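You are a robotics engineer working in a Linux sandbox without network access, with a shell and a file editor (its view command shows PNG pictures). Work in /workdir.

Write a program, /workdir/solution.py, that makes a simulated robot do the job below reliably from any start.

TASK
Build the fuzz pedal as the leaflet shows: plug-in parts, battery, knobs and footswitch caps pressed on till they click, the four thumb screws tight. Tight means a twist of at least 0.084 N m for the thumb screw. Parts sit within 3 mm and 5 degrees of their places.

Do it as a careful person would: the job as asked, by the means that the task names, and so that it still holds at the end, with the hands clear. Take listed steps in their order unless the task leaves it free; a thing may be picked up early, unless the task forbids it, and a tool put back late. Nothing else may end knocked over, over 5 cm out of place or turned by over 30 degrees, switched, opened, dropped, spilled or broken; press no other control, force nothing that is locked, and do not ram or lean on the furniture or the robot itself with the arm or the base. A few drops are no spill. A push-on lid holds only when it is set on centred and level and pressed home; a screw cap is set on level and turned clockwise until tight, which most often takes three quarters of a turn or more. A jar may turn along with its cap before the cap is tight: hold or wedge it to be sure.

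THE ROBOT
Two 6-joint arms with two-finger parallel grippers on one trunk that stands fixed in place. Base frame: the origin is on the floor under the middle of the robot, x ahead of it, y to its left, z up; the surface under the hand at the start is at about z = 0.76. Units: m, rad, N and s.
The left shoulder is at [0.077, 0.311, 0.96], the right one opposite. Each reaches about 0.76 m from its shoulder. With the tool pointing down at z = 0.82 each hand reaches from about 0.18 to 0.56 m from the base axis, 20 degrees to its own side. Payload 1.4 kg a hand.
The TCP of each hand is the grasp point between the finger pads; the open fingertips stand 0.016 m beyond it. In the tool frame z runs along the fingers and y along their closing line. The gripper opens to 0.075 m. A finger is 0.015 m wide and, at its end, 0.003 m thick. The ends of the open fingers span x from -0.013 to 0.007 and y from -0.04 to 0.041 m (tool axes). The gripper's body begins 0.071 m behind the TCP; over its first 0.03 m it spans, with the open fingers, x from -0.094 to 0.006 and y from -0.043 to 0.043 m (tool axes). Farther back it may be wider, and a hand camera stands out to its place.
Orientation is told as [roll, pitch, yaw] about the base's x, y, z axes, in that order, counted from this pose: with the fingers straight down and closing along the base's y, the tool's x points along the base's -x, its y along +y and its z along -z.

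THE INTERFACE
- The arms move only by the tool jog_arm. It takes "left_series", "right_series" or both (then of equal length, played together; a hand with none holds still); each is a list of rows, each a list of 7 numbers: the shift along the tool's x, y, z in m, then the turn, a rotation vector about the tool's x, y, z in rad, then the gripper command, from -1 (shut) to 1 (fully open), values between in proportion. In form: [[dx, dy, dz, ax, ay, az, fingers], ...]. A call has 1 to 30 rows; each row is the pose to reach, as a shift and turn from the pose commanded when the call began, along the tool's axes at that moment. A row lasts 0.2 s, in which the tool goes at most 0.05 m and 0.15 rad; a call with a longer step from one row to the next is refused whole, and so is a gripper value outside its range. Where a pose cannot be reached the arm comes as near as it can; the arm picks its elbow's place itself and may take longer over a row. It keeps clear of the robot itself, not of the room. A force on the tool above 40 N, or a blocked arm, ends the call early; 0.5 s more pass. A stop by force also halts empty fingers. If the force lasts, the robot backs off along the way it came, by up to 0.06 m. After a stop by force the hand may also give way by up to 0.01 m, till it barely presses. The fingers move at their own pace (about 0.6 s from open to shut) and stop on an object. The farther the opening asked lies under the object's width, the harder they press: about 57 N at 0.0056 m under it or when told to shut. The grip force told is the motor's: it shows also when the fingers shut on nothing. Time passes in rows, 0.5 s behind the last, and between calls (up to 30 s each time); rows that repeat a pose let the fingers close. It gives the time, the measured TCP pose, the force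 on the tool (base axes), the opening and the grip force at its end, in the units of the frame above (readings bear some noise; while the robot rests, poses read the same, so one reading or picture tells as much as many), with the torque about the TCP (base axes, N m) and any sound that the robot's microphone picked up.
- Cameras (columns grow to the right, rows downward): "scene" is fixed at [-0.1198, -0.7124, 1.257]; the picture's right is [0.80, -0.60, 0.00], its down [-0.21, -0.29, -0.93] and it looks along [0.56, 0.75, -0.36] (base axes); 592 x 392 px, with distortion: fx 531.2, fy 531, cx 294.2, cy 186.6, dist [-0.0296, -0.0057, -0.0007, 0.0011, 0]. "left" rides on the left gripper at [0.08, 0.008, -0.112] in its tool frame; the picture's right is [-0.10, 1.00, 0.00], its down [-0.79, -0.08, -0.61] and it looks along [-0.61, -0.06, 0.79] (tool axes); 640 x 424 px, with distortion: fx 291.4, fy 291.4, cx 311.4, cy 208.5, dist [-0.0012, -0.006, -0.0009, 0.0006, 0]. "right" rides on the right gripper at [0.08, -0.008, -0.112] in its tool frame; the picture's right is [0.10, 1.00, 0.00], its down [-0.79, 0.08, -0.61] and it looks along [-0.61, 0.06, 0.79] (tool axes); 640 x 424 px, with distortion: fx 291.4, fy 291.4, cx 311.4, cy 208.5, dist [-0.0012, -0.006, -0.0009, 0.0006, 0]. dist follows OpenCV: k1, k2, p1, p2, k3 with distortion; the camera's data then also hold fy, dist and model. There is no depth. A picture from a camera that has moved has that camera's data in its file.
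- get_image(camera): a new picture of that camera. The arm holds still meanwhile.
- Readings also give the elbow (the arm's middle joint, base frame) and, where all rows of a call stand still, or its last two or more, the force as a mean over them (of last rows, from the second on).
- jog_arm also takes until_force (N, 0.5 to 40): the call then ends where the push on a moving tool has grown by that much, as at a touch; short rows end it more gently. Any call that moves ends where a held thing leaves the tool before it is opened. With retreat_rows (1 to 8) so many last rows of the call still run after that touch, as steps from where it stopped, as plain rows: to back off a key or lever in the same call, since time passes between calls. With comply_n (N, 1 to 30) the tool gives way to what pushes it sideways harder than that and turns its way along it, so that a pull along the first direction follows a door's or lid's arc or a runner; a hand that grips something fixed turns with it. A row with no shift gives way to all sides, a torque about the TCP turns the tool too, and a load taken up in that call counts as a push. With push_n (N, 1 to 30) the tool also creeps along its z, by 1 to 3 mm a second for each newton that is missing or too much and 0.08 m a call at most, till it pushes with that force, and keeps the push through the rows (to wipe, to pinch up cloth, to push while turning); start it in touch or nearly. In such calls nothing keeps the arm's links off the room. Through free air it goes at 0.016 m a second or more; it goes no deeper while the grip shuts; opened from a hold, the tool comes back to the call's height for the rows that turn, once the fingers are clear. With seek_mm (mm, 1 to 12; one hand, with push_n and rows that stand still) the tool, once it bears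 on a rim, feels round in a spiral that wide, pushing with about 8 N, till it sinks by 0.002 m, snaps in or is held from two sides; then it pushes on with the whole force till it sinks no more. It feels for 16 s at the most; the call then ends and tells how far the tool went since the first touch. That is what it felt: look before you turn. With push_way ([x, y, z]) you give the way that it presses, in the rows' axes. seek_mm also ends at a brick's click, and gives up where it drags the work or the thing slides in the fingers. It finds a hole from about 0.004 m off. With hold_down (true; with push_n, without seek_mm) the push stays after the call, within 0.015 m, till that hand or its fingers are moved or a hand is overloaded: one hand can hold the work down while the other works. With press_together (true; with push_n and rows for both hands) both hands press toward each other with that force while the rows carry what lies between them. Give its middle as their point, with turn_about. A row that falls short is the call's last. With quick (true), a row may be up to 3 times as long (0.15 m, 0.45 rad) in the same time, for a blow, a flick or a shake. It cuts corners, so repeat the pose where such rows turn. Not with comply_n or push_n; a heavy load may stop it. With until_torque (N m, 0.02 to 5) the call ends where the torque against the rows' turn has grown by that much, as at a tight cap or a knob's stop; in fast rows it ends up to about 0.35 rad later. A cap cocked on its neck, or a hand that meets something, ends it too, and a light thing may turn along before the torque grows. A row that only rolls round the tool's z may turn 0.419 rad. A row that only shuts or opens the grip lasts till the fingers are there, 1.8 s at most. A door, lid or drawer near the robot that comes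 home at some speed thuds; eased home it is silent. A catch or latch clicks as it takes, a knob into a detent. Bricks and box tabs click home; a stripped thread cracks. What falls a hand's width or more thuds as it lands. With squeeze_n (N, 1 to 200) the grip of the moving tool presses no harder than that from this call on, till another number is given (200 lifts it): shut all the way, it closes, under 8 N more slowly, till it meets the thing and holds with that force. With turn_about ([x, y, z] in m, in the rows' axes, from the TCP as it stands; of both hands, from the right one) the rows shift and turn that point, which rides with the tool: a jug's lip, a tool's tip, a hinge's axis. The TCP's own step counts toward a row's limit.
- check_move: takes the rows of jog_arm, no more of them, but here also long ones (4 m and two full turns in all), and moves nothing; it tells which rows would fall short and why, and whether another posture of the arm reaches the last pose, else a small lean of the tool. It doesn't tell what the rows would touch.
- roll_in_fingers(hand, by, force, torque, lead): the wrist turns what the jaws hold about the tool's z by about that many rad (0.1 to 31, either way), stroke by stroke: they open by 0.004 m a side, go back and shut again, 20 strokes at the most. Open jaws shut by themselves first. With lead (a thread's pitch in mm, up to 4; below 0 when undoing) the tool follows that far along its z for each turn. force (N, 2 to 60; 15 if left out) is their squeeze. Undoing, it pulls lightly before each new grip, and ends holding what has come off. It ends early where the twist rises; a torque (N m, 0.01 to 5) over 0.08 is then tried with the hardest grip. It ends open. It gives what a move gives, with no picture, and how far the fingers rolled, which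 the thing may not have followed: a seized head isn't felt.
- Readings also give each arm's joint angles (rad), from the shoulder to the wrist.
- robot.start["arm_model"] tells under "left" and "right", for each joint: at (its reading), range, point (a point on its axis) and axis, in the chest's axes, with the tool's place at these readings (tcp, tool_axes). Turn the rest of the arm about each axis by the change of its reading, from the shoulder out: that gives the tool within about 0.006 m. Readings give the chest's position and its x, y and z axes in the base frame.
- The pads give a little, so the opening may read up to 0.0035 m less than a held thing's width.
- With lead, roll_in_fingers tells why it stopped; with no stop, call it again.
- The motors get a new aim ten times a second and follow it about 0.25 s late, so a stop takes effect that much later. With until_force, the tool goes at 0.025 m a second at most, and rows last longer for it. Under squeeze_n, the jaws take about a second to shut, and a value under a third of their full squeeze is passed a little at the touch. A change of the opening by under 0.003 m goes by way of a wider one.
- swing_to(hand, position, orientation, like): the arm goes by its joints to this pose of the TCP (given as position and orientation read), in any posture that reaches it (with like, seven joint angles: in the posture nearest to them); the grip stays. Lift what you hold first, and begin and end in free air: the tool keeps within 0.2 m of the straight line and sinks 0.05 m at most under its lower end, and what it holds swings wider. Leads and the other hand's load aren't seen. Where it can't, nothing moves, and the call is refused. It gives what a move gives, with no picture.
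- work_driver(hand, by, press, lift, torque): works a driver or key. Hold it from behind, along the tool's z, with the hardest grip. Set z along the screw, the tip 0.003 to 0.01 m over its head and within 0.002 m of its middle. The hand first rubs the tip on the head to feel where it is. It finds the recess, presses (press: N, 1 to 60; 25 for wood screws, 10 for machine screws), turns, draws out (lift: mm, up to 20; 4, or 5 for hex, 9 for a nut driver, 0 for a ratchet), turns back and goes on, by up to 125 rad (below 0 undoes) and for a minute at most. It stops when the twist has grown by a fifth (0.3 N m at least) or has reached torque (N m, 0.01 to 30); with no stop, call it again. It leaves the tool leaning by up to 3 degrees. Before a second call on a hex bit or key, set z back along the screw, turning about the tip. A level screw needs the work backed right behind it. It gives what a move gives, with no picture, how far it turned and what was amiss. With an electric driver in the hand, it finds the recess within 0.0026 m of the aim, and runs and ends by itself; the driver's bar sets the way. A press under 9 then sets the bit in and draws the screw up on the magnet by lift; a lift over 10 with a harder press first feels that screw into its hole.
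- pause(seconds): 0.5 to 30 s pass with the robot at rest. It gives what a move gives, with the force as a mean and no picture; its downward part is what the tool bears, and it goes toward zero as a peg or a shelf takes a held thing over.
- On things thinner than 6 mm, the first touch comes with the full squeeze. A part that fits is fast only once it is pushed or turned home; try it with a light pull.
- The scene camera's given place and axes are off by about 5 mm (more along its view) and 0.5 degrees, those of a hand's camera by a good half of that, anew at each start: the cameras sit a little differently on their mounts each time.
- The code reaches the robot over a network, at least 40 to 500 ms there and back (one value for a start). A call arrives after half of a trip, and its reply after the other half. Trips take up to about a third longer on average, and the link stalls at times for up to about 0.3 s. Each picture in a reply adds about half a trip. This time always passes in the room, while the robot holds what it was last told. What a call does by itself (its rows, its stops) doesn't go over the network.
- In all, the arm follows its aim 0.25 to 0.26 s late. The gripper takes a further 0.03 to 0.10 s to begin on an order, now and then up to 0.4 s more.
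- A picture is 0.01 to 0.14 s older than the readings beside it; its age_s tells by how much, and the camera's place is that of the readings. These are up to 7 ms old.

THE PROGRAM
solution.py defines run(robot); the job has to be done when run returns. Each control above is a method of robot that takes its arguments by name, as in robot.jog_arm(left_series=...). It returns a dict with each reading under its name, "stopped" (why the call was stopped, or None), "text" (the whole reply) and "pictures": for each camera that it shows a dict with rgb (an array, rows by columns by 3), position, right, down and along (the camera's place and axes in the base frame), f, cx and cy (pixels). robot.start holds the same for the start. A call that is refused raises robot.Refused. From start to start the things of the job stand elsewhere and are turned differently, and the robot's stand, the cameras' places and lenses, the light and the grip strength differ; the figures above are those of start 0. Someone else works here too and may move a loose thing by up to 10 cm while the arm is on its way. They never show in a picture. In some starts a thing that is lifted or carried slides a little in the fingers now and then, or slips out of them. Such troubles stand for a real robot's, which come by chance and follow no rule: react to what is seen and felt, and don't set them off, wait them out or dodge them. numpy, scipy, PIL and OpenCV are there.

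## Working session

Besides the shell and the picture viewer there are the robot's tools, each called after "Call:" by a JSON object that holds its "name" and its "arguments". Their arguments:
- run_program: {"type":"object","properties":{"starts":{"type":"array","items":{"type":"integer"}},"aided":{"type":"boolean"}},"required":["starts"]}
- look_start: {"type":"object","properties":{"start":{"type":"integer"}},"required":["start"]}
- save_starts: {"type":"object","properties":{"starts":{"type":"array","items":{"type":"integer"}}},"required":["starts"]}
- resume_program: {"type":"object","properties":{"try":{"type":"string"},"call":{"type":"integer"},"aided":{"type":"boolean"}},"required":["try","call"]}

Start 0 reads:
clock: 0.0
left_position: [0.2648, 0.4616, 0.9811]
left_orientation: [0.009, 0.0, 0.004]
left_ft_force: [0.1, 0.3, -0.2]
left_ft_torque: [0.0, 0.0, -0.03]
left_width: 0.0751
left_gripper_force: 0.1
left_joint angles: [-0.572, 0.089, 0.0, 1.728, 1.321, 1.578, -0.569]
left_elbow: [0.0998, 0.3249, 1.2238]
right_position: [0.2637, -0.4662, 1.025]
right_orientation: [-0.014, -0.002, -0.007]
right_ft_force: [-0.1, -0.1, -0.3]
right_ft_torque: [-0.02, 0.02, -0.02]
right_width: 0.0749
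right_gripper_force: 0.1
right_joint angles: [-0.586, 0.105, 0.0, 1.536, 1.492, 1.581, -0.579]
right_elbow: [0.1023, -0.3265, 1.2256]
chest position: [-0.0, -0.0001, 0.9599]
chest axes: [[1.0, 0.0, 0.0], [0.0, 1.0, 0.0], [0.0, 0.0, 1.0]]
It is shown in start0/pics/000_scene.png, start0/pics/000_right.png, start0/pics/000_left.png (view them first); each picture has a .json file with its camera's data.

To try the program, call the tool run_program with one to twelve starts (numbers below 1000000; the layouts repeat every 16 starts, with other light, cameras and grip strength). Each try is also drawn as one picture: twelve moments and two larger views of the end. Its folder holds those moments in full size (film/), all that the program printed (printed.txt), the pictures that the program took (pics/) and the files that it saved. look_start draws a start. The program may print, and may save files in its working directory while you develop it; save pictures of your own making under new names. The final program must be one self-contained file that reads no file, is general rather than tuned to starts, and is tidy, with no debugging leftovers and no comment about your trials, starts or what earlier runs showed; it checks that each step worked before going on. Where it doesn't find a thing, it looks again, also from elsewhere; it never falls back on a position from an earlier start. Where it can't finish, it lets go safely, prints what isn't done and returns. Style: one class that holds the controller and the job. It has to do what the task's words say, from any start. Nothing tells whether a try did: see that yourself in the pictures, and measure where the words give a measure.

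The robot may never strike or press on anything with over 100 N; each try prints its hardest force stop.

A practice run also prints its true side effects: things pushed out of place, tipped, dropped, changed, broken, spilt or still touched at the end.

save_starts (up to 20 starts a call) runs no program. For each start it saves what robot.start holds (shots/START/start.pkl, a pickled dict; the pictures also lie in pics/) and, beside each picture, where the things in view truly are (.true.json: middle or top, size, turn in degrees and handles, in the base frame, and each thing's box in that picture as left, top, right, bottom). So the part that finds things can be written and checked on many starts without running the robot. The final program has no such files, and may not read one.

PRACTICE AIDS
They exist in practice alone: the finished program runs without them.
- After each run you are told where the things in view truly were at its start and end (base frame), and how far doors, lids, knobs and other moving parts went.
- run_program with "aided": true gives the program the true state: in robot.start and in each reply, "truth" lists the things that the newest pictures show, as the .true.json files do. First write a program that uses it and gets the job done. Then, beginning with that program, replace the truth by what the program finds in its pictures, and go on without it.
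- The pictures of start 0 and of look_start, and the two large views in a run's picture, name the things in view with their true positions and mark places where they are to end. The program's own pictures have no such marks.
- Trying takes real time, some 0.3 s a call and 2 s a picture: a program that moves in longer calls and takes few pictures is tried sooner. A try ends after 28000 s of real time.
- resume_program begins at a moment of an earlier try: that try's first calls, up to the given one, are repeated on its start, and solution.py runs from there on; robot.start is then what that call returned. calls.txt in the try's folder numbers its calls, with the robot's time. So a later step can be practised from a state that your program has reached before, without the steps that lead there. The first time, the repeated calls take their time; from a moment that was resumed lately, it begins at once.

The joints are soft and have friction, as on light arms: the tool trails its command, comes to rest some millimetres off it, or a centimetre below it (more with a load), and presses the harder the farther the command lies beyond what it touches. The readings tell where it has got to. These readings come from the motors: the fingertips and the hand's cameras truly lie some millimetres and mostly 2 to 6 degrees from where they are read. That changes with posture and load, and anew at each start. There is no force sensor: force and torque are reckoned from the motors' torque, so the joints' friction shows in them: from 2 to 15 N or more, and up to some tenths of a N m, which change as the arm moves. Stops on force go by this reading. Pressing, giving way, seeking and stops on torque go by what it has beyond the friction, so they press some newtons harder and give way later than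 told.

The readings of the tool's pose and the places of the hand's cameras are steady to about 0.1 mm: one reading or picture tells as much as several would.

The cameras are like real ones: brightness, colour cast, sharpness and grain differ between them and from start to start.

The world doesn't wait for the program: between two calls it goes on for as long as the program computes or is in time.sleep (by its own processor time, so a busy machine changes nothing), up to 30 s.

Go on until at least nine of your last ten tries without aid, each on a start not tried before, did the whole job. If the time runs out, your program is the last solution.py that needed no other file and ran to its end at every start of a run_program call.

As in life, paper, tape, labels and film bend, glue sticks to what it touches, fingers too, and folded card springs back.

```bash
cd /workdir; ls -laR . | head -50; nproc; free -g; python3 -c "import sys,cv2,scipy,numpy;print(sys.version,cv2.__version__,scipy.__version__,numpy.__version__)"
```

```text
.:
total 16
drwxr-xr-x  4 agent agent 4096 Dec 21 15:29 .
drwxr-xr-x 22 root  root  4096 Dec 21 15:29 ..
drwxr-xr-x  2 agent agent 4096 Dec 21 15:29 pics
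drwxr-xr-x  3 agent agent 4096 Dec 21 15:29 start0

./pics:
total 8
drwxr-xr-x 2 agent agent 4096 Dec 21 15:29 .
drwxr-xr-x 4 agent agent 4096 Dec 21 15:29 ..

./start0:
total 12
drwxr-xr-x 3 agent agent 4096 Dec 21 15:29 .
drwxr-xr-x 4 agent agent 4096 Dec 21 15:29 ..
drwxr-xr-x 2 agent agent 4096 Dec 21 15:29 pics

./start0/pics:
total 1000
drwxr-xr-x 2 agent agent   4096 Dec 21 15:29 .
drwxr-xr-x 3 agent agent   4096 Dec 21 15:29 ..
-rw-r--r-- 1 agent agent    275 Jan  1  1970 000_left.json
-rw-r--r-- 1 agent agent 312195 Jan  1  1970 000_left.png
-rw-r--r-- 1 agent agent    278 Jan  1  1970 000_right.json
-rw-r--r-- 1 agent agent 363924 Jan  1  1970 000_right.png
-rw-r--r-- 1 agent agent    278 Jan  1  1970 000_scene.json
-rw-r--r-- 1 agent agent 319676 Jan  1  1970 000_scene.png
2
               total        used        free      shared  buff/cache   available
Mem:               3           0           3           0           0           3
Swap:              0           0           0
3.13.15 (main, Aug  5 2026, 12:25:43) [GCC 15.3.0] 4.12.0 1.16.1 2.3.5
```

View /workdir/start0/pics/000_scene.png

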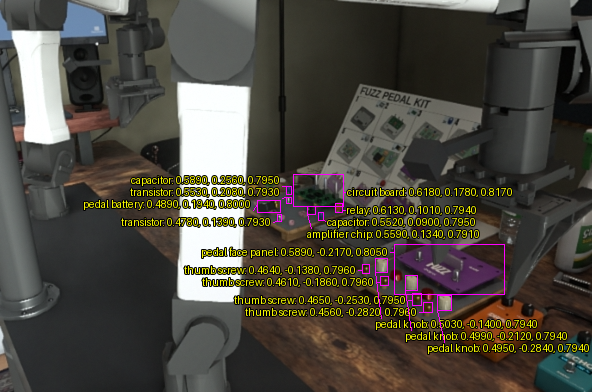

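View /workdir/start0/pics/000_right.png

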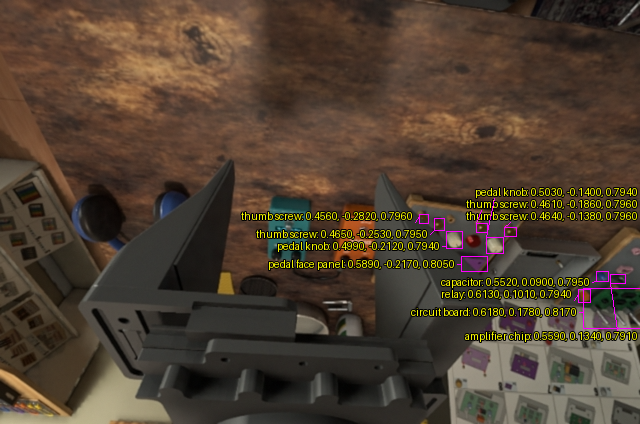

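View /workdir/start0/pics/000_left.png

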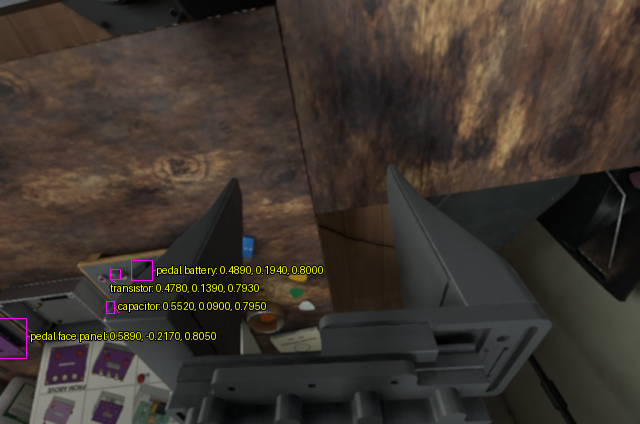

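Call:
{"name": "save_starts", "arguments": {"starts": [0,1,2,3,4,5,6,7,8,9,10,11,12,13,14,15]}}

```text
shots/0: start.pkl, pics/000_scene.true.json, pics/000_right.true.json, pics/000_left.true.json
shots/1: start.pkl, pics/000_scene.true.json, pics/000_right.true.json, pics/000_left.true.json
shots/2: start.pkl, pics/000_scene.true.json, pics/000_right.true.json, pics/000_left.true.json
shots/3: start.pkl, pics/000_scene.true.json, pics/000_right.true.json, pics/000_left.true.json
shots/4: start.pkl, pics/000_scene.true.json, pics/000_right.true.json, pics/000_left.true.json
shots/5: start.pkl, pics/000_scene.true.json, pics/000_right.true.json, pics/000_left.true.json
shots/6: start.pkl, pics/000_scene.true.json, pics/000_right.true.json, pics/000_left.true.json
shots/7: start.pkl, pics/000_scene.true.json, pics/000_right.true.json, pics/000_left.true.json
shots/8: start.pkl, pics/000_scene.true.json, pics/000_right.true.json, pics/000_left.true.json
shots/9: start.pkl, pics/000_scene.true.json, pics/000_right.true.json, pics/000_left.true.json
shots/10: start.pkl, pics/000_scene.true.json, pics/000_right.true.json, pics/000_left.true.json
shots/11: start.pkl, pics/000_scene.true.json, pics/000_right.true.json, pics/000_left.true.json
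shots/12: start.pkl, pics/000_scene.true.json, pics/000_right.true.json, pics/000_left.true.json
shots/13: start.pkl, pics/000_scene.true.json, pics/000_right.true.json, pics/000_left.true.json
shots/14: start.pkl, pics/000_scene.true.json, pics/000_right.true.json, pics/000_left.true.json
shots/15: start.pkl, pics/000_scene.true.json, pics/000_right.true.json, pics/000_left.true.json
```

```bash
cd /workdir; cat start0/pics/*.json; ls -R shots | head -40
```

```text
{"position": [0.1854, 0.467, 1.0924], "right": [0.095, 0.9955, 0.0083], "down": [0.787, -0.0803, 0.6117], "along": [0.6095, -0.0516, -0.7911], "f": 291.4, "cx": 311.4, "cy": 208.5, "fy": 291.4, "dist": [-0.0012, -0.006, -0.0009, 0.0006, 0], "model": "radial", "age_s": 0.021}{"position": [0.1831, -0.4714, 1.137], "right": [-0.0894, 0.9959, -0.0139], "down": [0.7864, 0.0791, 0.6126], "along": [0.6111, 0.0439, -0.7903], "f": 291.4, "cx": 311.4, "cy": 208.5, "fy": 291.4, "dist": [-0.0012, -0.006, -0.0009, 0.0006, 0], "model": "radial", "age_s": 0.032}{"position": [-0.1198, -0.7124, 1.257], "right": [0.8002, -0.5997, 0.0], "down": [-0.2148, -0.2866, -0.9337], "along": [0.5599, 0.7471, -0.3582], "f": 531.2, "cx": 294.2, "cy": 186.6, "fy": 531.0, "dist": [-0.0296, -0.0057, -0.0007, 0.0011, 0], "model": "radial", "age_s": 0.04}shots:
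0
1
10
11
12
13
14
15
2
3
4
5
6
7
8
9

shots/0:
pics
start.pkl

shots/0/pics:
000_left.json
000_left.png
000_left.true.json
000_right.json
000_right.png
000_right.true.json
000_scene.json
000_scene.png
000_scene.true.json

shots/1:
pics
start.pkl

shots/1/pics:
000_left.json
000_left.png
```

```bash
cd /workdir; cat shots/0/pics/000_scene.true.json; echo; cat shots/0/pics/000_right.true.json; echo; python3 -c "
import pickle
d=pickle.load(open('shots/0/start.pkl','rb'))
for k,v in d.items():
    if k=='pictures':
        for c,p in v.items(): print(c,{a:(b if a!='rgb' else b.shape) for a,b in p.items()})
    else: print(k,':',v)
"
```

```text
{"time_s": 0.0, "things": [{"name": "circuit board", "centre": [0.618, 0.178, 0.817], "size": [0.104, 0.066, 0.042], "yaw": -90.0, "tilt": 0, "foot_top_z": [0.796, 0.838], "box": [293, 174, 343, 206]}, {"name": "pedal face panel", "centre": [0.589, -0.217, 0.805], "size": [0.145, 0.118, 0.032], "yaw": -93.0, "tilt": 0, "foot_top_z": [0.789, 0.821], "box": [394, 244, 504, 294]}, {"name": "transistor", "centre": [0.478, 0.139, 0.793], "size": [0.01, 0.01, 0.014], "yaw": -103.0, "tilt": 0, "foot_top_z": [0.786, 0.8], "box": [277, 214, 281, 221]}, {"name": "transistor", "centre": [0.553, 0.208, 0.793], "size": [0.01, 0.01, 0.014], "yaw": -160.0, "tilt": 0, "foot_top_z": [0.786, 0.8], "box": [286, 197, 291, 203]}, {"name": "capacitor", "centre": [0.552, 0.09, 0.795], "size": [0.011, 0.011, 0.018], "yaw": -123.0, "tilt": 0, "foot_top_z": [0.786, 0.804], "box": [318, 212, 323, 220]}, {"name": "capacitor", "centre": [0.589, 0.256, 0.795], "size": [0.011, 0.011, 0.018], "yaw": 116.0, "tilt": 0, "foot_top_z": [0.786, 0.804], "box": [286, 186, 291, 194]}, {"name": "amplifier chip", "centre": [0.559, 0.134, 0.791], "size": [0.02, 0.011, 0.011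], "yaw": 69.0, "tilt": 69, "foot_top_z": [0.784, 0.798], "box": [307, 206, 315, 214]}, {"name": "relay", "centre": [0.613, 0.101, 0.794], "size": [0.02, 0.011, 0.017], "yaw": 38.0, "tilt": 0, "foot_top_z": [0.786, 0.803], "box": [335, 203, 342, 212]}, {"name": "pedal battery", "centre": [0.489, 0.194, 0.8], "size": [0.049, 0.026, 0.017], "yaw": 18.0, "tilt": 16, "foot_top_z": [0.786, 0.813], "box": [257, 200, 280, 212]}, {"name": "thumb screw", "centre": [0.464, -0.138, 0.796], "size": [0.013, 0.013, 0.018], "yaw": 177.0, "tilt": 0, "foot_top_z": [0.787, 0.805], "box": [362, 264, 369, 273]}, {"name": "thumb screw", "centre": [0.461, -0.186, 0.796], "size": [0.013, 0.013, 0.018], "yaw": 177.0, "tilt": 0, "foot_top_z": [0.787, 0.805], "box": [380, 276, 388, 285]}, {"name": "thumb screw", "centre": [0.465, -0.253, 0.795], "size": [0.013, 0.013, 0.018], "yaw": 28.0, "tilt": 0, "foot_top_z": [0.786, 0.804], "box": [412, 293, 421, 305]}, {"name": "thumb screw", "centre": [0.456, -0.282, 0.796], "size": [0.013, 0.013, 0.018], "yaw": 177.0, "tilt": 0, "foot_top_z": [0.787, 0.805], "box": [423, 302, 432, 312]}, {"name": "pedal knob", "centre": [0.503, -0.14, 0.794], "size": [0.02, 0.02, 0.017], "yaw": -93.0, "tilt": 0, "foot_top_z": [0.786, 0.803], "box": [375, 258, 387, 272]}, {"name": "pedal knob", "centre": [0.499, -0.212, 0.794], "size": [0.02, 0.02, 0.017], "yaw": -43.0, "tilt": 0, "foot_top_z": [0.786, 0.803], "box": [405, 275, 417, 290]}, {"name": "pedal knob", "centre": [0.495, -0.284, 0.794], "size": [0.02, 0.02, 0.017], "yaw": 7.0, "tilt": 0, "foot_top_z": [0.786, 0.803], "box": [437, 295, 451, 310]}]}
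{"time_s": 0.0, "things": [{"name": "circuit board", "centre": [0.618, 0.178, 0.817], "size": [0.104, 0.066, 0.042], "yaw": -90.0, "tilt": 0, "foot_top_z": [0.796, 0.838], "box": [583, 288, 647, 328]}, {"name": "pedal face panel", "centre": [0.589, -0.217, 0.805], "size": [0.145, 0.118, 0.032], "yaw": -93.0, "tilt": 0, "foot_top_z": [0.789, 0.821], "box": [461, 256, 487, 271]}, {"name": "transistor", "centre": [0.478, 0.139, 0.793], "size": [0.01, 0.01, 0.014], "yaw": -103.0, "tilt": 0, "foot_top_z": [0.786, 0.8]}, {"name": "transistor", "centre": [0.553, 0.208, 0.793], "size": [0.01, 0.01, 0.014], "yaw": -160.0, "tilt": 0, "foot_top_z": [0.786, 0.8]}, {"name": "capacitor", "centre": [0.552, 0.09, 0.795], "size": [0.011, 0.011, 0.018], "yaw": -123.0, "tilt": 0, "foot_top_z": [0.786, 0.804], "box": [596, 271, 608, 281]}, {"name": "capacitor", "centre": [0.589, 0.256, 0.795], "size": [0.011, 0.011, 0.018], "yaw": 116.0, "tilt": 0, "foot_top_z": [0.786, 0.804]}, {"name": "amplifier chip", "centre": [0.559, 0.134, 0.791], "size": [0.02, 0.011, 0.011], "yaw": 69.0, "tilt": 69, "foot_top_z": [0.784, 0.798], "box": [610, 274, 625, 283]}, {"name": "relay", "centre": [0.613, 0.101, 0.794], "size": [0.02, 0.011, 0.017], "yaw": 38.0, "tilt": 0, "foot_top_z": [0.786, 0.803], "box": [578, 289, 590, 302]}, {"name": "pedal battery", "centre": [0.489, 0.194, 0.8], "size": [0.049, 0.026, 0.017], "yaw": 18.0, "tilt": 16, "foot_top_z": [0.786, 0.813]}, {"name": "thumb screw", "centre": [0.464, -0.138, 0.796], "size": [0.013, 0.013, 0.018], "yaw": 177.0, "tilt": 0, "foot_top_z": [0.787, 0.805], "box": [504, 227, 516, 236]}, {"name": "thumb screw", "centre": [0.461, -0.186, 0.796], "size": [0.013, 0.013, 0.018], "yaw": 177.0, "tilt": 0, "foot_top_z": [0.787, 0.805], "box": [476, 223, 487, 232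]}, {"name": "thumb screw", "centre": [0.465, -0.253, 0.795], "size": [0.013, 0.013, 0.018], "yaw": 28.0, "tilt": 0, "foot_top_z": [0.786, 0.804], "box": [434, 218, 444, 230]}, {"name": "thumb screw", "centre": [0.456, -0.282, 0.796], "size": [0.013, 0.013, 0.018], "yaw": 177.0, "tilt": 0, "foot_top_z": [0.787, 0.805], "box": [419, 214, 428, 223]}, {"name": "pedal knob", "centre": [0.503, -0.14, 0.794], "size": [0.02, 0.02, 0.017], "yaw": -93.0, "tilt": 0, "foot_top_z": [0.786, 0.803], "box": [486, 237, 503, 253]}, {"name": "pedal knob", "centre": [0.499, -0.212, 0.794], "size": [0.02, 0.02, 0.017], "yaw": -43.0, "tilt": 0, "foot_top_z": [0.786, 0.803], "box": [446, 231, 462, 248]}, {"name": "pedal knob", "centre": [0.495, -0.284, 0.794], "size": [0.02, 0.02, 0.017], "yaw": 7.0, "tilt": 0, "foot_top_z": [0.786, 0.803]}]}
stopped : None
text : clock: 0.0
left_position: [0.2648, 0.4616, 0.9811]
left_orientation: [0.009, 0.0, 0.004]
left_ft_force: [0.1, 0.3, -0.2]
left_ft_torque: [0.0, 0.0, -0.03]
left_width: 0.0751
left_gripper_force: 0.1
left_joint angles: [-0.572, 0.089, 0.0, 1.728, 1.321, 1.578, -0.569]
left_elbow: [0.0998, 0.3249, 1.2238]
right_position: [0.2637, -0.4662, 1.025]
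right_orientation: [-0.014, -0.002, -0.007]
right_ft_force: [-0.1, -0.1, -0.3]
right_ft_torque: [-0.02, 0.02, -0.02]
right_width: 0.0749
right_gripper_force: 0.1
right_joint angles: [-0.586, 0.105, 0.0, 1.536, 1.492, 1.581, -0.579]
right_elbow: [0.1023, -0.3265, 1.2256]
chest position: [-0.0, -0.0001, 0.9599]
chest axes: [[1.0, 0.0, 0.0], [0.0, 1.0, 0.0], [0.0, 0.0, 1.0]]
clock : 0.0
left_position : [0.2648, 0.4616, 0.9811]
left_orientation : [0.009, 0.0, 0.004]
left_ft_force : [0.1, 0.3, -0.2]
left_ft_torque : [0.0, 0.0, -0.03]
left_width : 0.0751
left_gripper_force : 0.1
left_joint angles : [-0.572, 0.089, 0.0, 1.728, 1.321, 1.578, -0.569]
left_elbow : [0.0998, 0.3249, 1.2238]
right_position : [0.2637, -0.4662, 1.025]
right_orientation : [-0.014, -0.002, -0.007]
right_ft_force : [-0.1, -0.1, -0.3]
right_ft_torque : [-0.02, 0.02, -0.02]
right_width : 0.0749
right_gripper_force : 0.1
right_joint angles : [-0.586, 0.105, 0.0, 1.536, 1.492, 1.581, -0.579]
right_elbow : [0.1023, -0.3265, 1.2256]
chest position : [-0.0, -0.0001, 0.9599]
chest axes : [[1.0, 0.0, 0.0], [0.0, 1.0, 0.0], [0.0, 0.0, 1.0]]
scene {'position': array([-0.1198, -0.7124,  1.257 ]), 'right': array([ 0.8002, -0.5997,  0.    ]), 'down': array([-0.2148, -0.2866, -0.9337]), 'along': array([ 0.5599,  0.7471, -0.3582]), 'f': 531.2, 'cx': 294.2, 'cy': 186.6, 'fy': 531.0, 'dist': array([-0.0296, -0.0057, -0.0007,  0.0011,  0.    ]), 'model': 'radial', 'age_s': 0.04, 'rgb': (392, 592, 3)}
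right {'position': array([ 0.1831, -0.4714,  1.137 ]), 'right': array([-0.0894,  0.9959, -0.0139]), 'down': array([0.7864, 0.0791, 0.6126]), 'along': array([ 0.6111,  0.0439, -0.7903]), 'f': 291.4, 'cx': 311.4, 'cy': 208.5, 'fy': 291.4, 'dist': array([-0.0012, -0.006 , -0.0009,  0.0006,  0.    ]), 'model': 'radial', 'age_s': 0.032, 'rgb': (424, 640, 3)}
left {'position': array([0.1854, 0.467 , 1.0924]), 'right': array([0.095 , 0.9955, 0.0083]), 'down': array([ 0.787 , -0.0803,  0.6117]), 'along': array([ 0.6095, -0.0516, -0.7911]), 'f': 291.4, 'cx': 311.4, 'cy': 208.5, 'fy': 291.4, 'dist': array([-0.0012, -0.006 , -0.0009,  0.0006,  0.    ]), 'model': 'radial', 'age_s': 0.021, 'rgb': (424, 640, 3)}
arm_model : {'left': {'at': [-0.57247, 0.08884, 0.0, 1.72753, 1.32087, 1.57778, -0.56845], 'range': [[-2.58309, 3.01942], [-1.53589, 2.05949], [0.0, 0.0], [0.03491, 3.05433], [-1.53589, 1.53589], [0.03491, 3.10669], [-2.05949, 2.05949]], 'point': [[0.06, 0.3, -0.0409], [0.0768, 0.3108, 0.0], [0.0768, 0.3108, 0.0], [0.0965, 0.3235, 0.263], [0.3085, 0.4601, 0.2616], [0.342, 0.4817, 0.1878], [0.3088, 0.4606, 0.1523]], 'axis': [[0.0, 0.0, -1.0], [-0.5417, 0.8406, 0.0], [0.0, 0.0, 0.0], [-0.5417, 0.8406, 0.0], [-0.5417, 0.8406, 0.0], [0.8406, 0.5417, 0.0043], [0.0001, -0.0082, 1.0]], 'slides': [False, False, False, False, False, False, False], 'tcp': [0.2648, 0.4615, 0.0213], 'tool_axes': [[-1.0, -0.004, 0.0001], [-0.004, 1.0, 0.0082], [-0.0001, 0.0082, -1.0]]}, 'right': {'at': [-0.58573, 0.10489, 0.0, 1.53572, 1.49208, 1.58144, -0.5791], 'range': [[-2.58309, 3.01942], [-1.53589, 2.05949], [0.0, 0.0], [0.03491, 3.05433], [-1.53589, 1.53589], [0.03491, 3.10669], [-2.05949, 2.05949]], 'point': [[0.06, -0.3, -0.0409], [0.0767, -0.311, 0.0], [0.0767, -0.311, 0.0], [0.0997, -0.3263, 0.2625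], [0.3069, -0.4638, 0.3053], [0.3403, -0.486, 0.2317], [0.3075, -0.4646, 0.196]], 'axis': [[0.0, 0.0, 1.0], [0.5529, 0.8333, 0.0], [0.0, 0.0, 0.0], [0.5529, 0.8333, 0.0], [0.5529, 0.8333, 0.0], [-0.8332, 0.5528, -0.0089], [0.0016, -0.0138, -0.9999]], 'slides': [False, False, False, False, False, False, False], 'tcp': [0.2637, -0.4661, 0.065], 'tool_axes': [[-1.0, 0.0068, -0.0017], [0.0068, 0.9999, -0.0138], [0.0016, -0.0138, -0.9999]]}}
```

```bash
cd /workdir; mkdir -p v; python3 -c "
import cv2,numpy as np
ims=[cv2.imread(f'shots/{i}/pics/000_scene.png') for i in range(16)]
print([i.shape for i in ims])
ims=[cv2.resize(i,(592,392)) for i in ims]
for k in range(2):
    cv2.imwrite(f'v/sc{k}.png',np.vstack([np.hstack(ims[k*8+j*2:k*8+j*2+2]) for j in range(4)]))
cv2.imwrite('v/s0.png',cv2.resize(ims[0][60:360,230:592],None,fx=4,fy=4,interpolation=cv2.INTER_CUBIC))
"
```

```text
[(392, 592, 3), (392, 592, 3), (392, 592, 3), (392, 592, 3), (392, 592, 3), (392, 592, 3), (392, 592, 3), (392, 592, 3), (392, 592, 3), (392, 592, 3), (392, 592, 3), (392, 592, 3), (392, 592, 3), (392, 592, 3), (392, 592, 3), (392, 592, 3)]
```

View /workdir/v/s0.png

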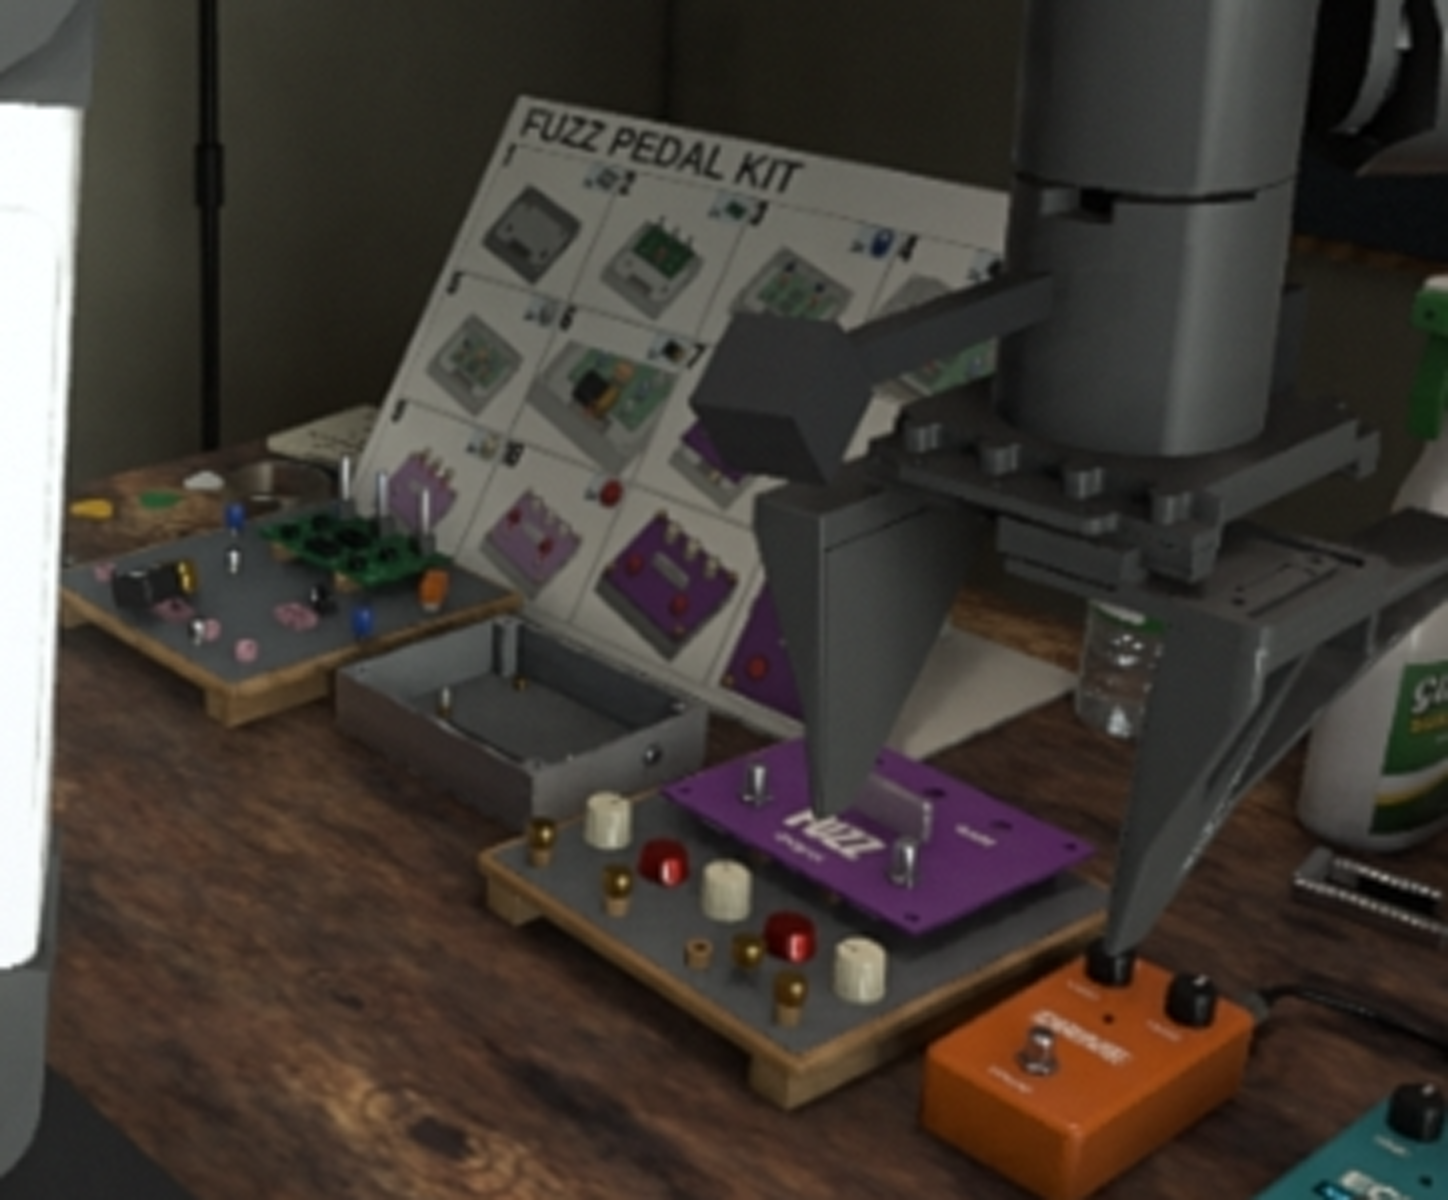

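View /workdir/v/sc0.png

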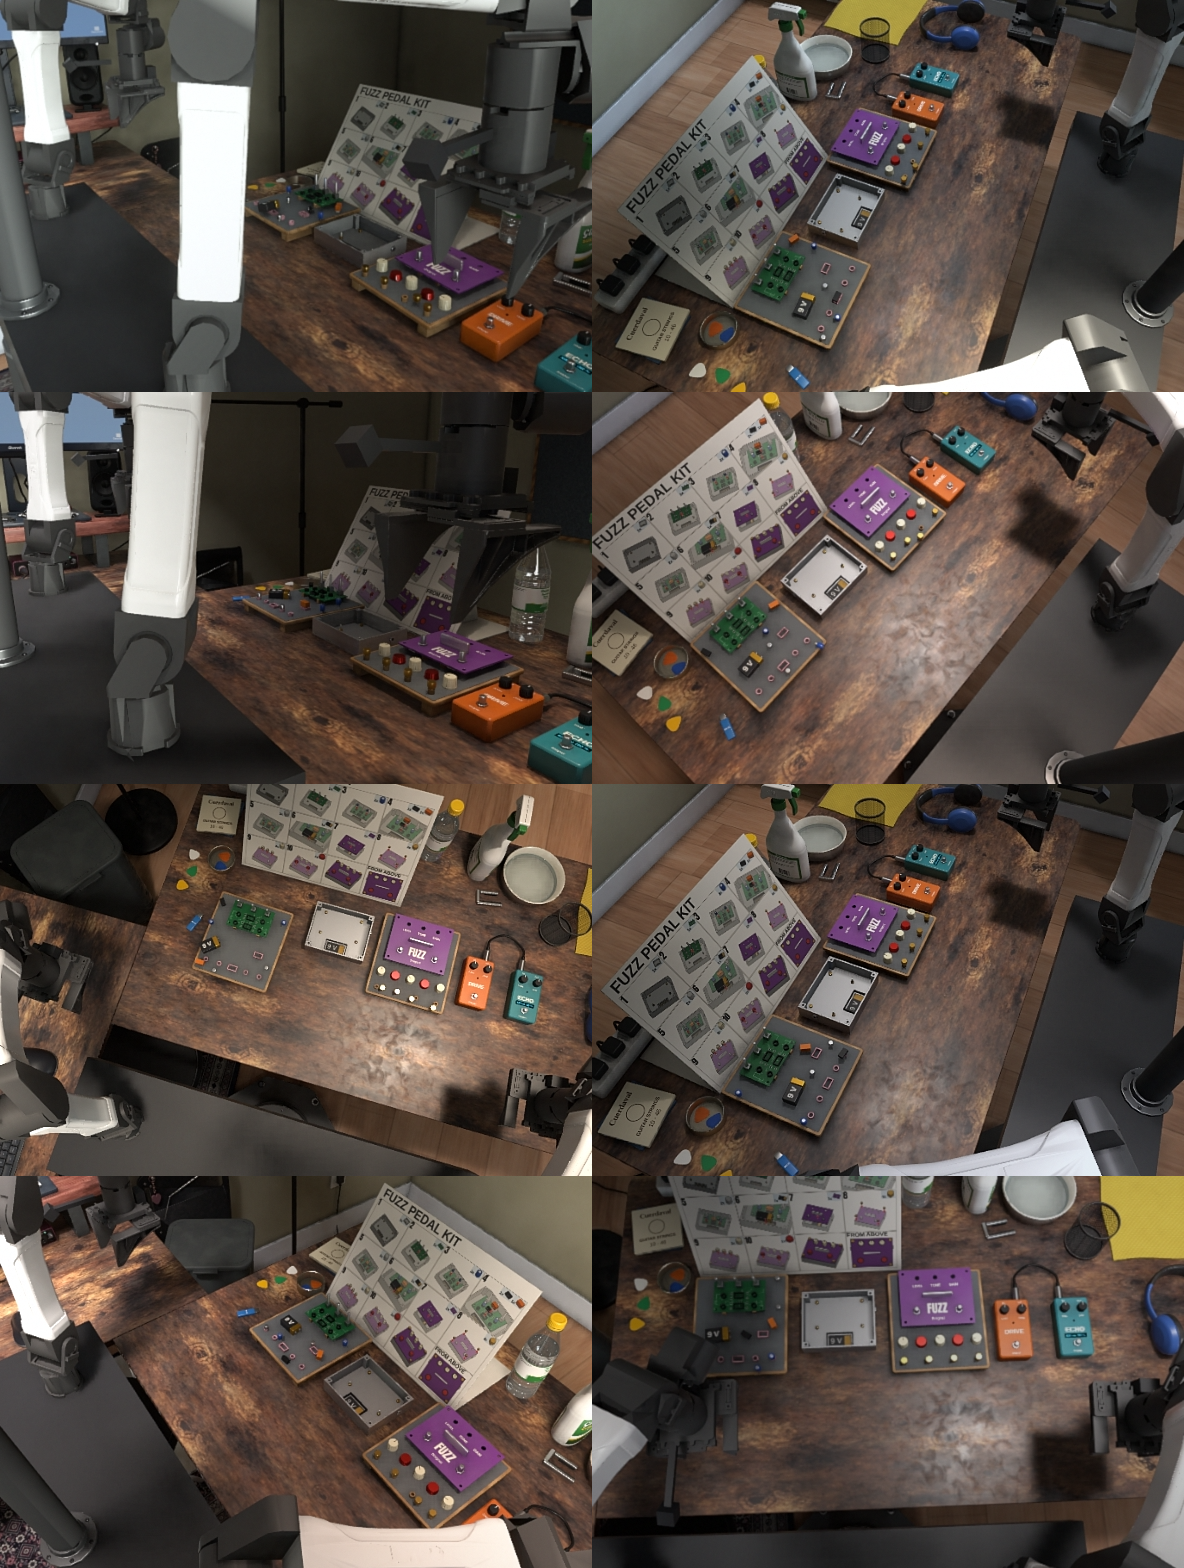

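```bash
cd /workdir; python3 -c "
import json,pickle
for i in range(16):
    seen={}
    for c in ['scene','left','right']:
        for t in json.load(open(f'shots/{i}/pics/000_{c}.true.json'))['things']:
            seen[(t['name'],tuple(t['centre']))]=t
    d=pickle.load(open(f'shots/{i}/start.pkl','rb'))
    print('== start',i,d['left_position'],d['right_position'],d['chest position'],d['pictures']['scene']['position'],d['pictures']['left']['f'],d['pictures']['left']['rgb'].shape)
    if i<6:
      for k,t in seen.items(): print('  ',t['name'],t['centre'],t['size'],t['yaw'],t['tilt'],t['foot_top_z'],{a:b for a,b in t.items() if a not in ('name','centre','size','yaw','tilt','foot_top_z','box')})
"
```

```text
== start 0 [0.2648, 0.4616, 0.9811] [0.2637, -0.4662, 1.025] [-0.0, -0.0001, 0.9599] [-0.1198 -0.7124  1.257 ] 291.4 (424, 640, 3)
   circuit board [0.618, 0.178, 0.817] [0.104, 0.066, 0.042] -90.0 0 [0.796, 0.838] {}
   pedal face panel [0.589, -0.217, 0.805] [0.145, 0.118, 0.032] -93.0 0 [0.789, 0.821] {}
   transistor [0.478, 0.139, 0.793] [0.01, 0.01, 0.014] -103.0 0 [0.786, 0.8] {}
   transistor [0.553, 0.208, 0.793] [0.01, 0.01, 0.014] -160.0 0 [0.786, 0.8] {}
   capacitor [0.552, 0.09, 0.795] [0.011, 0.011, 0.018] -123.0 0 [0.786, 0.804] {}
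   capacitor [0.589, 0.256, 0.795] [0.011, 0.011, 0.018] 116.0 0 [0.786, 0.804] {}
   amplifier chip [0.559, 0.134, 0.791] [0.02, 0.011, 0.011] 69.0 69 [0.784, 0.798] {}
   relay [0.613, 0.101, 0.794] [0.02, 0.011, 0.017] 38.0 0 [0.786, 0.803] {}
   pedal battery [0.489, 0.194, 0.8] [0.049, 0.026, 0.017] 18.0 16 [0.786, 0.813] {}
   thumb screw [0.464, -0.138, 0.796] [0.013, 0.013, 0.018] 177.0 0 [0.787, 0.805] {}
   thumb screw [0.461, -0.186, 0.796] [0.013, 0.013, 0.018] 177.0 0 [0.787, 0.805] {}
   thumb screw [0.465, -0.253, 0.795] [0.013, 0.013, 0.018] 28.0 0 [0.786, 0.804] {}
   thumb screw [0.456, -0.282, 0.796] [0.013, 0.013, 0.018] 177.0 0 [0.787, 0.805] {}
   pedal knob [0.503, -0.14, 0.794] [0.02, 0.02, 0.017] -93.0 0 [0.786, 0.803] {}
   pedal knob [0.499, -0.212, 0.794] [0.02, 0.02, 0.017] -43.0 0 [0.786, 0.803] {}
   pedal knob [0.495, -0.284, 0.794] [0.02, 0.02, 0.017] 7.0 0 [0.786, 0.803] {}
== start 1 [0.2625, 0.4627, 0.9807] [0.2634, -0.4629, 0.9811] [-0.0, -0.0002, 0.9601] [0.2321 0.5197 1.7172] 291.4 (424, 640, 3)
   circuit board [0.618, 0.178, 0.817] [0.104, 0.066, 0.042] -90.0 0 [0.796, 0.838] {}
   pedal face panel [0.606, -0.218, 0.805] [0.145, 0.118, 0.032] -90.0 0 [0.789, 0.821] {}
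   transistor [0.476, 0.261, 0.793] [0.01, 0.01, 0.014] -51.0 0 [0.786, 0.8] {}
   transistor [0.52, 0.167, 0.793] [0.01, 0.01, 0.014] 82.0 0 [0.786, 0.8] {}
   capacitor [0.581, 0.097, 0.795] [0.011, 0.011, 0.018] -20.0 0 [0.786, 0.804] {}
   capacitor [0.468, 0.217, 0.795] [0.011, 0.011, 0.018] 33.0 0 [0.786, 0.804] {}
   amplifier chip [0.489, 0.178, 0.792] [0.02, 0.011, 0.011] -90.0 0 [0.787, 0.798] {}
   relay [0.627, 0.099, 0.794] [0.02, 0.011, 0.017] 63.0 0 [0.786, 0.803] {}
   pedal battery [0.538, 0.218, 0.795] [0.049, 0.026, 0.017] -86.0 0 [0.786, 0.803] {}
   thumb screw [0.475, -0.133, 0.795] [0.013, 0.013, 0.018] -81.0 0 [0.786, 0.804] {}
   thumb screw [0.465, -0.177, 0.795] [0.013, 0.013, 0.018] -8.0 0 [0.786, 0.804] {}
   thumb screw [0.477, -0.242, 0.796] [0.013, 0.013, 0.018] 180.0 0 [0.787, 0.805] {}
   thumb screw [0.477, -0.29, 0.796] [0.013, 0.013, 0.018] 180.0 0 [0.787, 0.805] {}
   pedal knob [0.516, -0.146, 0.794] [0.02, 0.02, 0.017] -90.0 0 [0.786, 0.803] {}
   pedal knob [0.516, -0.218, 0.794] [0.02, 0.02, 0.017] -40.0 0 [0.786, 0.803] {}
   pedal knob [0.516, -0.29, 0.794] [0.02, 0.02, 0.017] 10.0 0 [0.786, 0.803] {}
== start 2 [0.2635, 0.4637, 0.9817] [0.2649, -0.4639, 1.0129] [-0.0001, -0.0, 0.9599] [-0.0667 -0.7691  1.146 ] 291.4 (424, 640, 3)
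   circuit board [0.618, 0.178, 0.817] [0.104, 0.066, 0.042] -90.0 0 [0.796, 0.838] {}
   pedal face panel [0.606, -0.218, 0.805] [0.145, 0.118, 0.032] -90.0 0 [0.789, 0.821] {}
   transistor [0.489, 0.246, 0.794] [0.01, 0.01, 0.014] -90.0 0 [0.787, 0.801] {}
   transistor [0.489, 0.144, 0.794] [0.01, 0.01, 0.014] -90.0 0 [0.787, 0.801] {}
   capacitor [0.555, 0.09, 0.795] [0.011, 0.011, 0.018] 70.0 0 [0.786, 0.804] {}
   capacitor [0.609, 0.106, 0.795] [0.011, 0.011, 0.018] -58.0 0 [0.786, 0.804] {}
   amplifier chip [0.645, 0.264, 0.791] [0.02, 0.011, 0.011] -127.0 0 [0.786, 0.797] {}
   relay [0.538, 0.13, 0.795] [0.02, 0.011, 0.017] -90.0 0 [0.787, 0.804] {}
   pedal battery [0.536, 0.232, 0.795] [0.049, 0.026, 0.017] -40.0 0 [0.786, 0.803] {}
   thumb screw [0.477, -0.146, 0.796] [0.013, 0.013, 0.018] -180.0 0 [0.787, 0.805] {}
   thumb screw [0.477, -0.194, 0.796] [0.013, 0.013, 0.018] -180.0 0 [0.787, 0.805] {}
   thumb screw [0.477, -0.242, 0.796] [0.013, 0.013, 0.018] -180.0 0 [0.787, 0.805] {}
   thumb screw [0.477, -0.29, 0.796] [0.013, 0.013, 0.018] -180.0 0 [0.787, 0.805] {}
   pedal knob [0.516, -0.146, 0.794] [0.02, 0.02, 0.017] -90.0 0 [0.786, 0.803] {}
   pedal knob [0.516, -0.218, 0.794] [0.02, 0.02, 0.017] -40.0 0 [0.786, 0.803] {}
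   pedal knob [0.516, -0.29, 0.794] [0.02, 0.02, 0.017] 10.0 0 [0.786, 0.803] {}
== start 3 [0.2602, 0.4654, 0.9812] [0.2657, -0.4581, 1.0142] [-0.0, -0.0, 0.9601] [0.1671 0.2447 1.8248] 291.4 (424, 640, 3)
   circuit board [0.618, 0.178, 0.817] [0.104, 0.066, 0.042] -90.0 0 [0.796, 0.838] {}
   pedal face panel [0.606, -0.218, 0.805] [0.145, 0.118, 0.032] -90.0 0 [0.789, 0.821] {}
   transistor [0.473, 0.18, 0.793] [0.01, 0.01, 0.014] -140.0 0 [0.786, 0.8] {}
   transistor [0.538, 0.167, 0.793] [0.01, 0.01, 0.014] 104.0 0 [0.786, 0.8] {}
   capacitor [0.564, 0.151, 0.795] [0.011, 0.011, 0.018] 32.0 0 [0.786, 0.804] {}
   capacitor [0.463, 0.101, 0.791] [0.011, 0.011, 0.018] -77.0 90 [0.784, 0.799] {}
   amplifier chip [0.625, 0.261, 0.791] [0.02, 0.011, 0.011] -164.0 0 [0.786, 0.797] {}
   relay [0.592, 0.1, 0.794] [0.02, 0.011, 0.017] -109.0 0 [0.786, 0.803] {}
   pedal battery [0.538, 0.218, 0.795] [0.049, 0.026, 0.017] -86.0 0 [0.786, 0.803] {}
   thumb screw [0.477, -0.146, 0.796] [0.013, 0.013, 0.018] -180.0 0 [0.787, 0.805] {}
   thumb screw [0.477, -0.194, 0.796] [0.013, 0.013, 0.018] -180.0 0 [0.787, 0.805] {}
   thumb screw [0.463, -0.221, 0.795] [0.013, 0.013, 0.018] 92.0 0 [0.786, 0.804] {}
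   thumb screw [0.477, -0.29, 0.796] [0.013, 0.013, 0.018] -180.0 0 [0.787, 0.805] {}
   pedal knob [0.516, -0.146, 0.794] [0.02, 0.02, 0.017] -90.0 0 [0.786, 0.803] {}
   pedal knob [0.516, -0.218, 0.794] [0.02, 0.02, 0.017] -40.0 0 [0.786, 0.803] {}
   pedal knob [0.516, -0.29, 0.794] [0.02, 0.02, 0.017] 10.0 0 [0.786, 0.803] {}
== start 4 [0.2482, 0.4793, 0.9808] [0.277, -0.446, 0.9814] [0.0001, -0.0002, 0.9601] [ 0.2434 -0.0105  1.885 ] 291.4 (424, 640, 3)
   circuit board [0.582, 0.197, 0.817] [0.104, 0.066, 0.042] -93.0 0 [0.796, 0.838] {}
   pedal face panel [0.633, -0.212, 0.805] [0.145, 0.118, 0.032] -91.0 0 [0.789, 0.821] {}
   transistor [0.435, 0.242, 0.793] [0.01, 0.01, 0.014] 80.0 0 [0.786, 0.8] {}
   transistor [0.475, 0.124, 0.793] [0.01, 0.01, 0.014] -80.0 0 [0.786, 0.8] {}
   capacitor [0.594, 0.116, 0.795] [0.011, 0.011, 0.018] -92.0 0 [0.786, 0.804] {}
   amplifier chip [0.604, 0.277, 0.791] [0.02, 0.011, 0.011] -144.0 0 [0.786, 0.797] {}
   relay [0.443, 0.281, 0.794] [0.02, 0.011, 0.017] -92.0 0 [0.786, 0.803] {}
   pedal battery [0.492, 0.272, 0.795] [0.049, 0.026, 0.017] -49.0 0 [0.786, 0.803] {}
   thumb screw [0.503, -0.152, 0.795] [0.013, 0.013, 0.018] 180.0 0 [0.786, 0.804] {}
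   thumb screw [0.504, -0.187, 0.796] [0.013, 0.013, 0.018] 179.0 0 [0.787, 0.805] {}
   thumb screw [0.497, -0.224, 0.795] [0.013, 0.013, 0.018] 167.0 0 [0.786, 0.804] {}
   thumb screw [0.49, -0.277, 0.795] [0.013, 0.013, 0.018] 72.0 0 [0.786, 0.804] {}
   pedal knob [0.543, -0.139, 0.794] [0.02, 0.02, 0.017] -91.0 0 [0.786, 0.803] {}
   pedal knob [0.543, -0.211, 0.794] [0.02, 0.02, 0.017] -41.0 0 [0.786, 0.803] {}
   pedal knob [0.542, -0.283, 0.794] [0.02, 0.02, 0.017] 9.0 0 [0.786, 0.803] {}
   footswitch cap [0.543, -0.175, 0.791] [0.022, 0.022, 0.011] -91.0 0 [0.786, 0.797] {}
== start 5 [0.253, 0.472, 1.0255] [0.2715, -0.4516, 0.981] [-0.0001, 0.0001, 0.9601] [0.2276 0.5264 1.7206] 291.4 (424, 640, 3)
   circuit board [0.618, 0.178, 0.817] [0.104, 0.066, 0.042] -90.0 0 [0.796, 0.838] {}
   pedal face panel [0.593, -0.21, 0.805] [0.145, 0.118, 0.032] -89.0 0 [0.789, 0.821] {}
   transistor [0.525, 0.172, 0.793] [0.01, 0.01, 0.014] -65.0 0 [0.786, 0.8] {}
   transistor [0.521, 0.102, 0.793] [0.01, 0.01, 0.014] -74.0 0 [0.786, 0.8] {}
   capacitor [0.493, 0.264, 0.795] [0.011, 0.011, 0.018] 156.0 0 [0.786, 0.804] {}
   capacitor [0.629, 0.265, 0.795] [0.011, 0.011, 0.018] 141.0 0 [0.786, 0.804] {}
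   amplifier chip [0.488, 0.114, 0.798] [0.02, 0.011, 0.011] -99.0 0 [0.792, 0.803] {}
   relay [0.561, 0.131, 0.794] [0.02, 0.011, 0.017] 30.0 0 [0.786, 0.803] {}
   pedal battery [0.538, 0.218, 0.795] [0.049, 0.026, 0.017] -86.0 0 [0.786, 0.803] {}
   thumb screw [0.463, -0.14, 0.796] [0.013, 0.013, 0.018] -179.0 0 [0.787, 0.805] {}
   thumb screw [0.464, -0.188, 0.796] [0.013, 0.013, 0.018] -179.0 0 [0.787, 0.805] {}
   thumb screw [0.464, -0.236, 0.796] [0.013, 0.013, 0.018] -179.0 0 [0.787, 0.805] {}
   thumb screw [0.465, -0.284, 0.796] [0.013, 0.013, 0.018] -179.0 0 [0.787, 0.805] {}
   pedal knob [0.502, -0.139, 0.794] [0.02, 0.02, 0.017] -89.0 0 [0.786, 0.803] {}
   pedal knob [0.503, -0.211, 0.794] [0.02, 0.02, 0.017] -39.0 0 [0.786, 0.803] {}
   pedal knob [0.504, -0.283, 0.794] [0.02, 0.02, 0.017] 11.0 0 [0.786, 0.803] {}
== start 6 [0.2574, 0.4693, 0.9814] [0.2671, -0.454, 0.9799] [-0.0, -0.0001, 0.9599] [ 0.0645 -0.4587  1.6779] 291.4 (424, 640, 3)
== start 7 [0.2896, 0.1649, 0.9829] [0.265, -0.46, 0.9806] [-0.0001, 0.0001, 0.9599] [ 0.2102 -0.1061  1.7891] 291.4 (424, 640, 3)
== start 8 [0.2573, 0.4701, 0.9805] [0.2686, -0.4551, 0.9818] [-0.0003, -0.0, 0.96] [0.138  0.0749 1.8406] 291.4 (424, 640, 3)
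== start 9 [0.2548, 0.4736, 0.9804] [0.271, -0.45, 1.0114] [0.0001, -0.0, 0.9598] [0.1784 0.5886 1.6621] 291.4 (424, 640, 3)
== start 10 [0.2938, 0.1585, 0.9825] [0.2631, -0.4619, 0.9812] [-0.0001, -0.0001, 0.9599] [ 0.2271 -0.0635  1.7933] 291.4 (424, 640, 3)
== start 11 [0.2631, 0.4616, 0.9819] [0.2649, -0.463, 0.9814] [0.0001, 0.0002, 0.9601] [0.1883 0.2716 1.8176] 291.4 (424, 640, 3)
== start 12 [0.2598, 0.4668, 0.9804] [0.2684, -0.4599, 0.9816] [0.0002, 0.0, 0.9602] [ 0.1652 -0.5162  1.7113] 291.4 (424, 640, 3)
== start 13 [0.2962, 0.1528, 0.9827] [0.2711, -0.4507, 1.0101] [-0.0001, 0.0001, 0.96] [0.2338 0.7241 1.2332] 291.4 (424, 640, 3)
== start 14 [0.263, 0.4625, 0.9811] [0.2647, -0.4629, 0.9807] [0.0001, -0.0001, 0.96] [0.2261 0.1682 1.8718] 291.4 (424, 640, 3)
== start 15 [0.2579, 0.4702, 1.0085] [0.2703, -0.458, 0.9809] [0.0, 0.0, 0.96] [0.2407 0.6989 1.5787] 291.4 (424, 640, 3)
```

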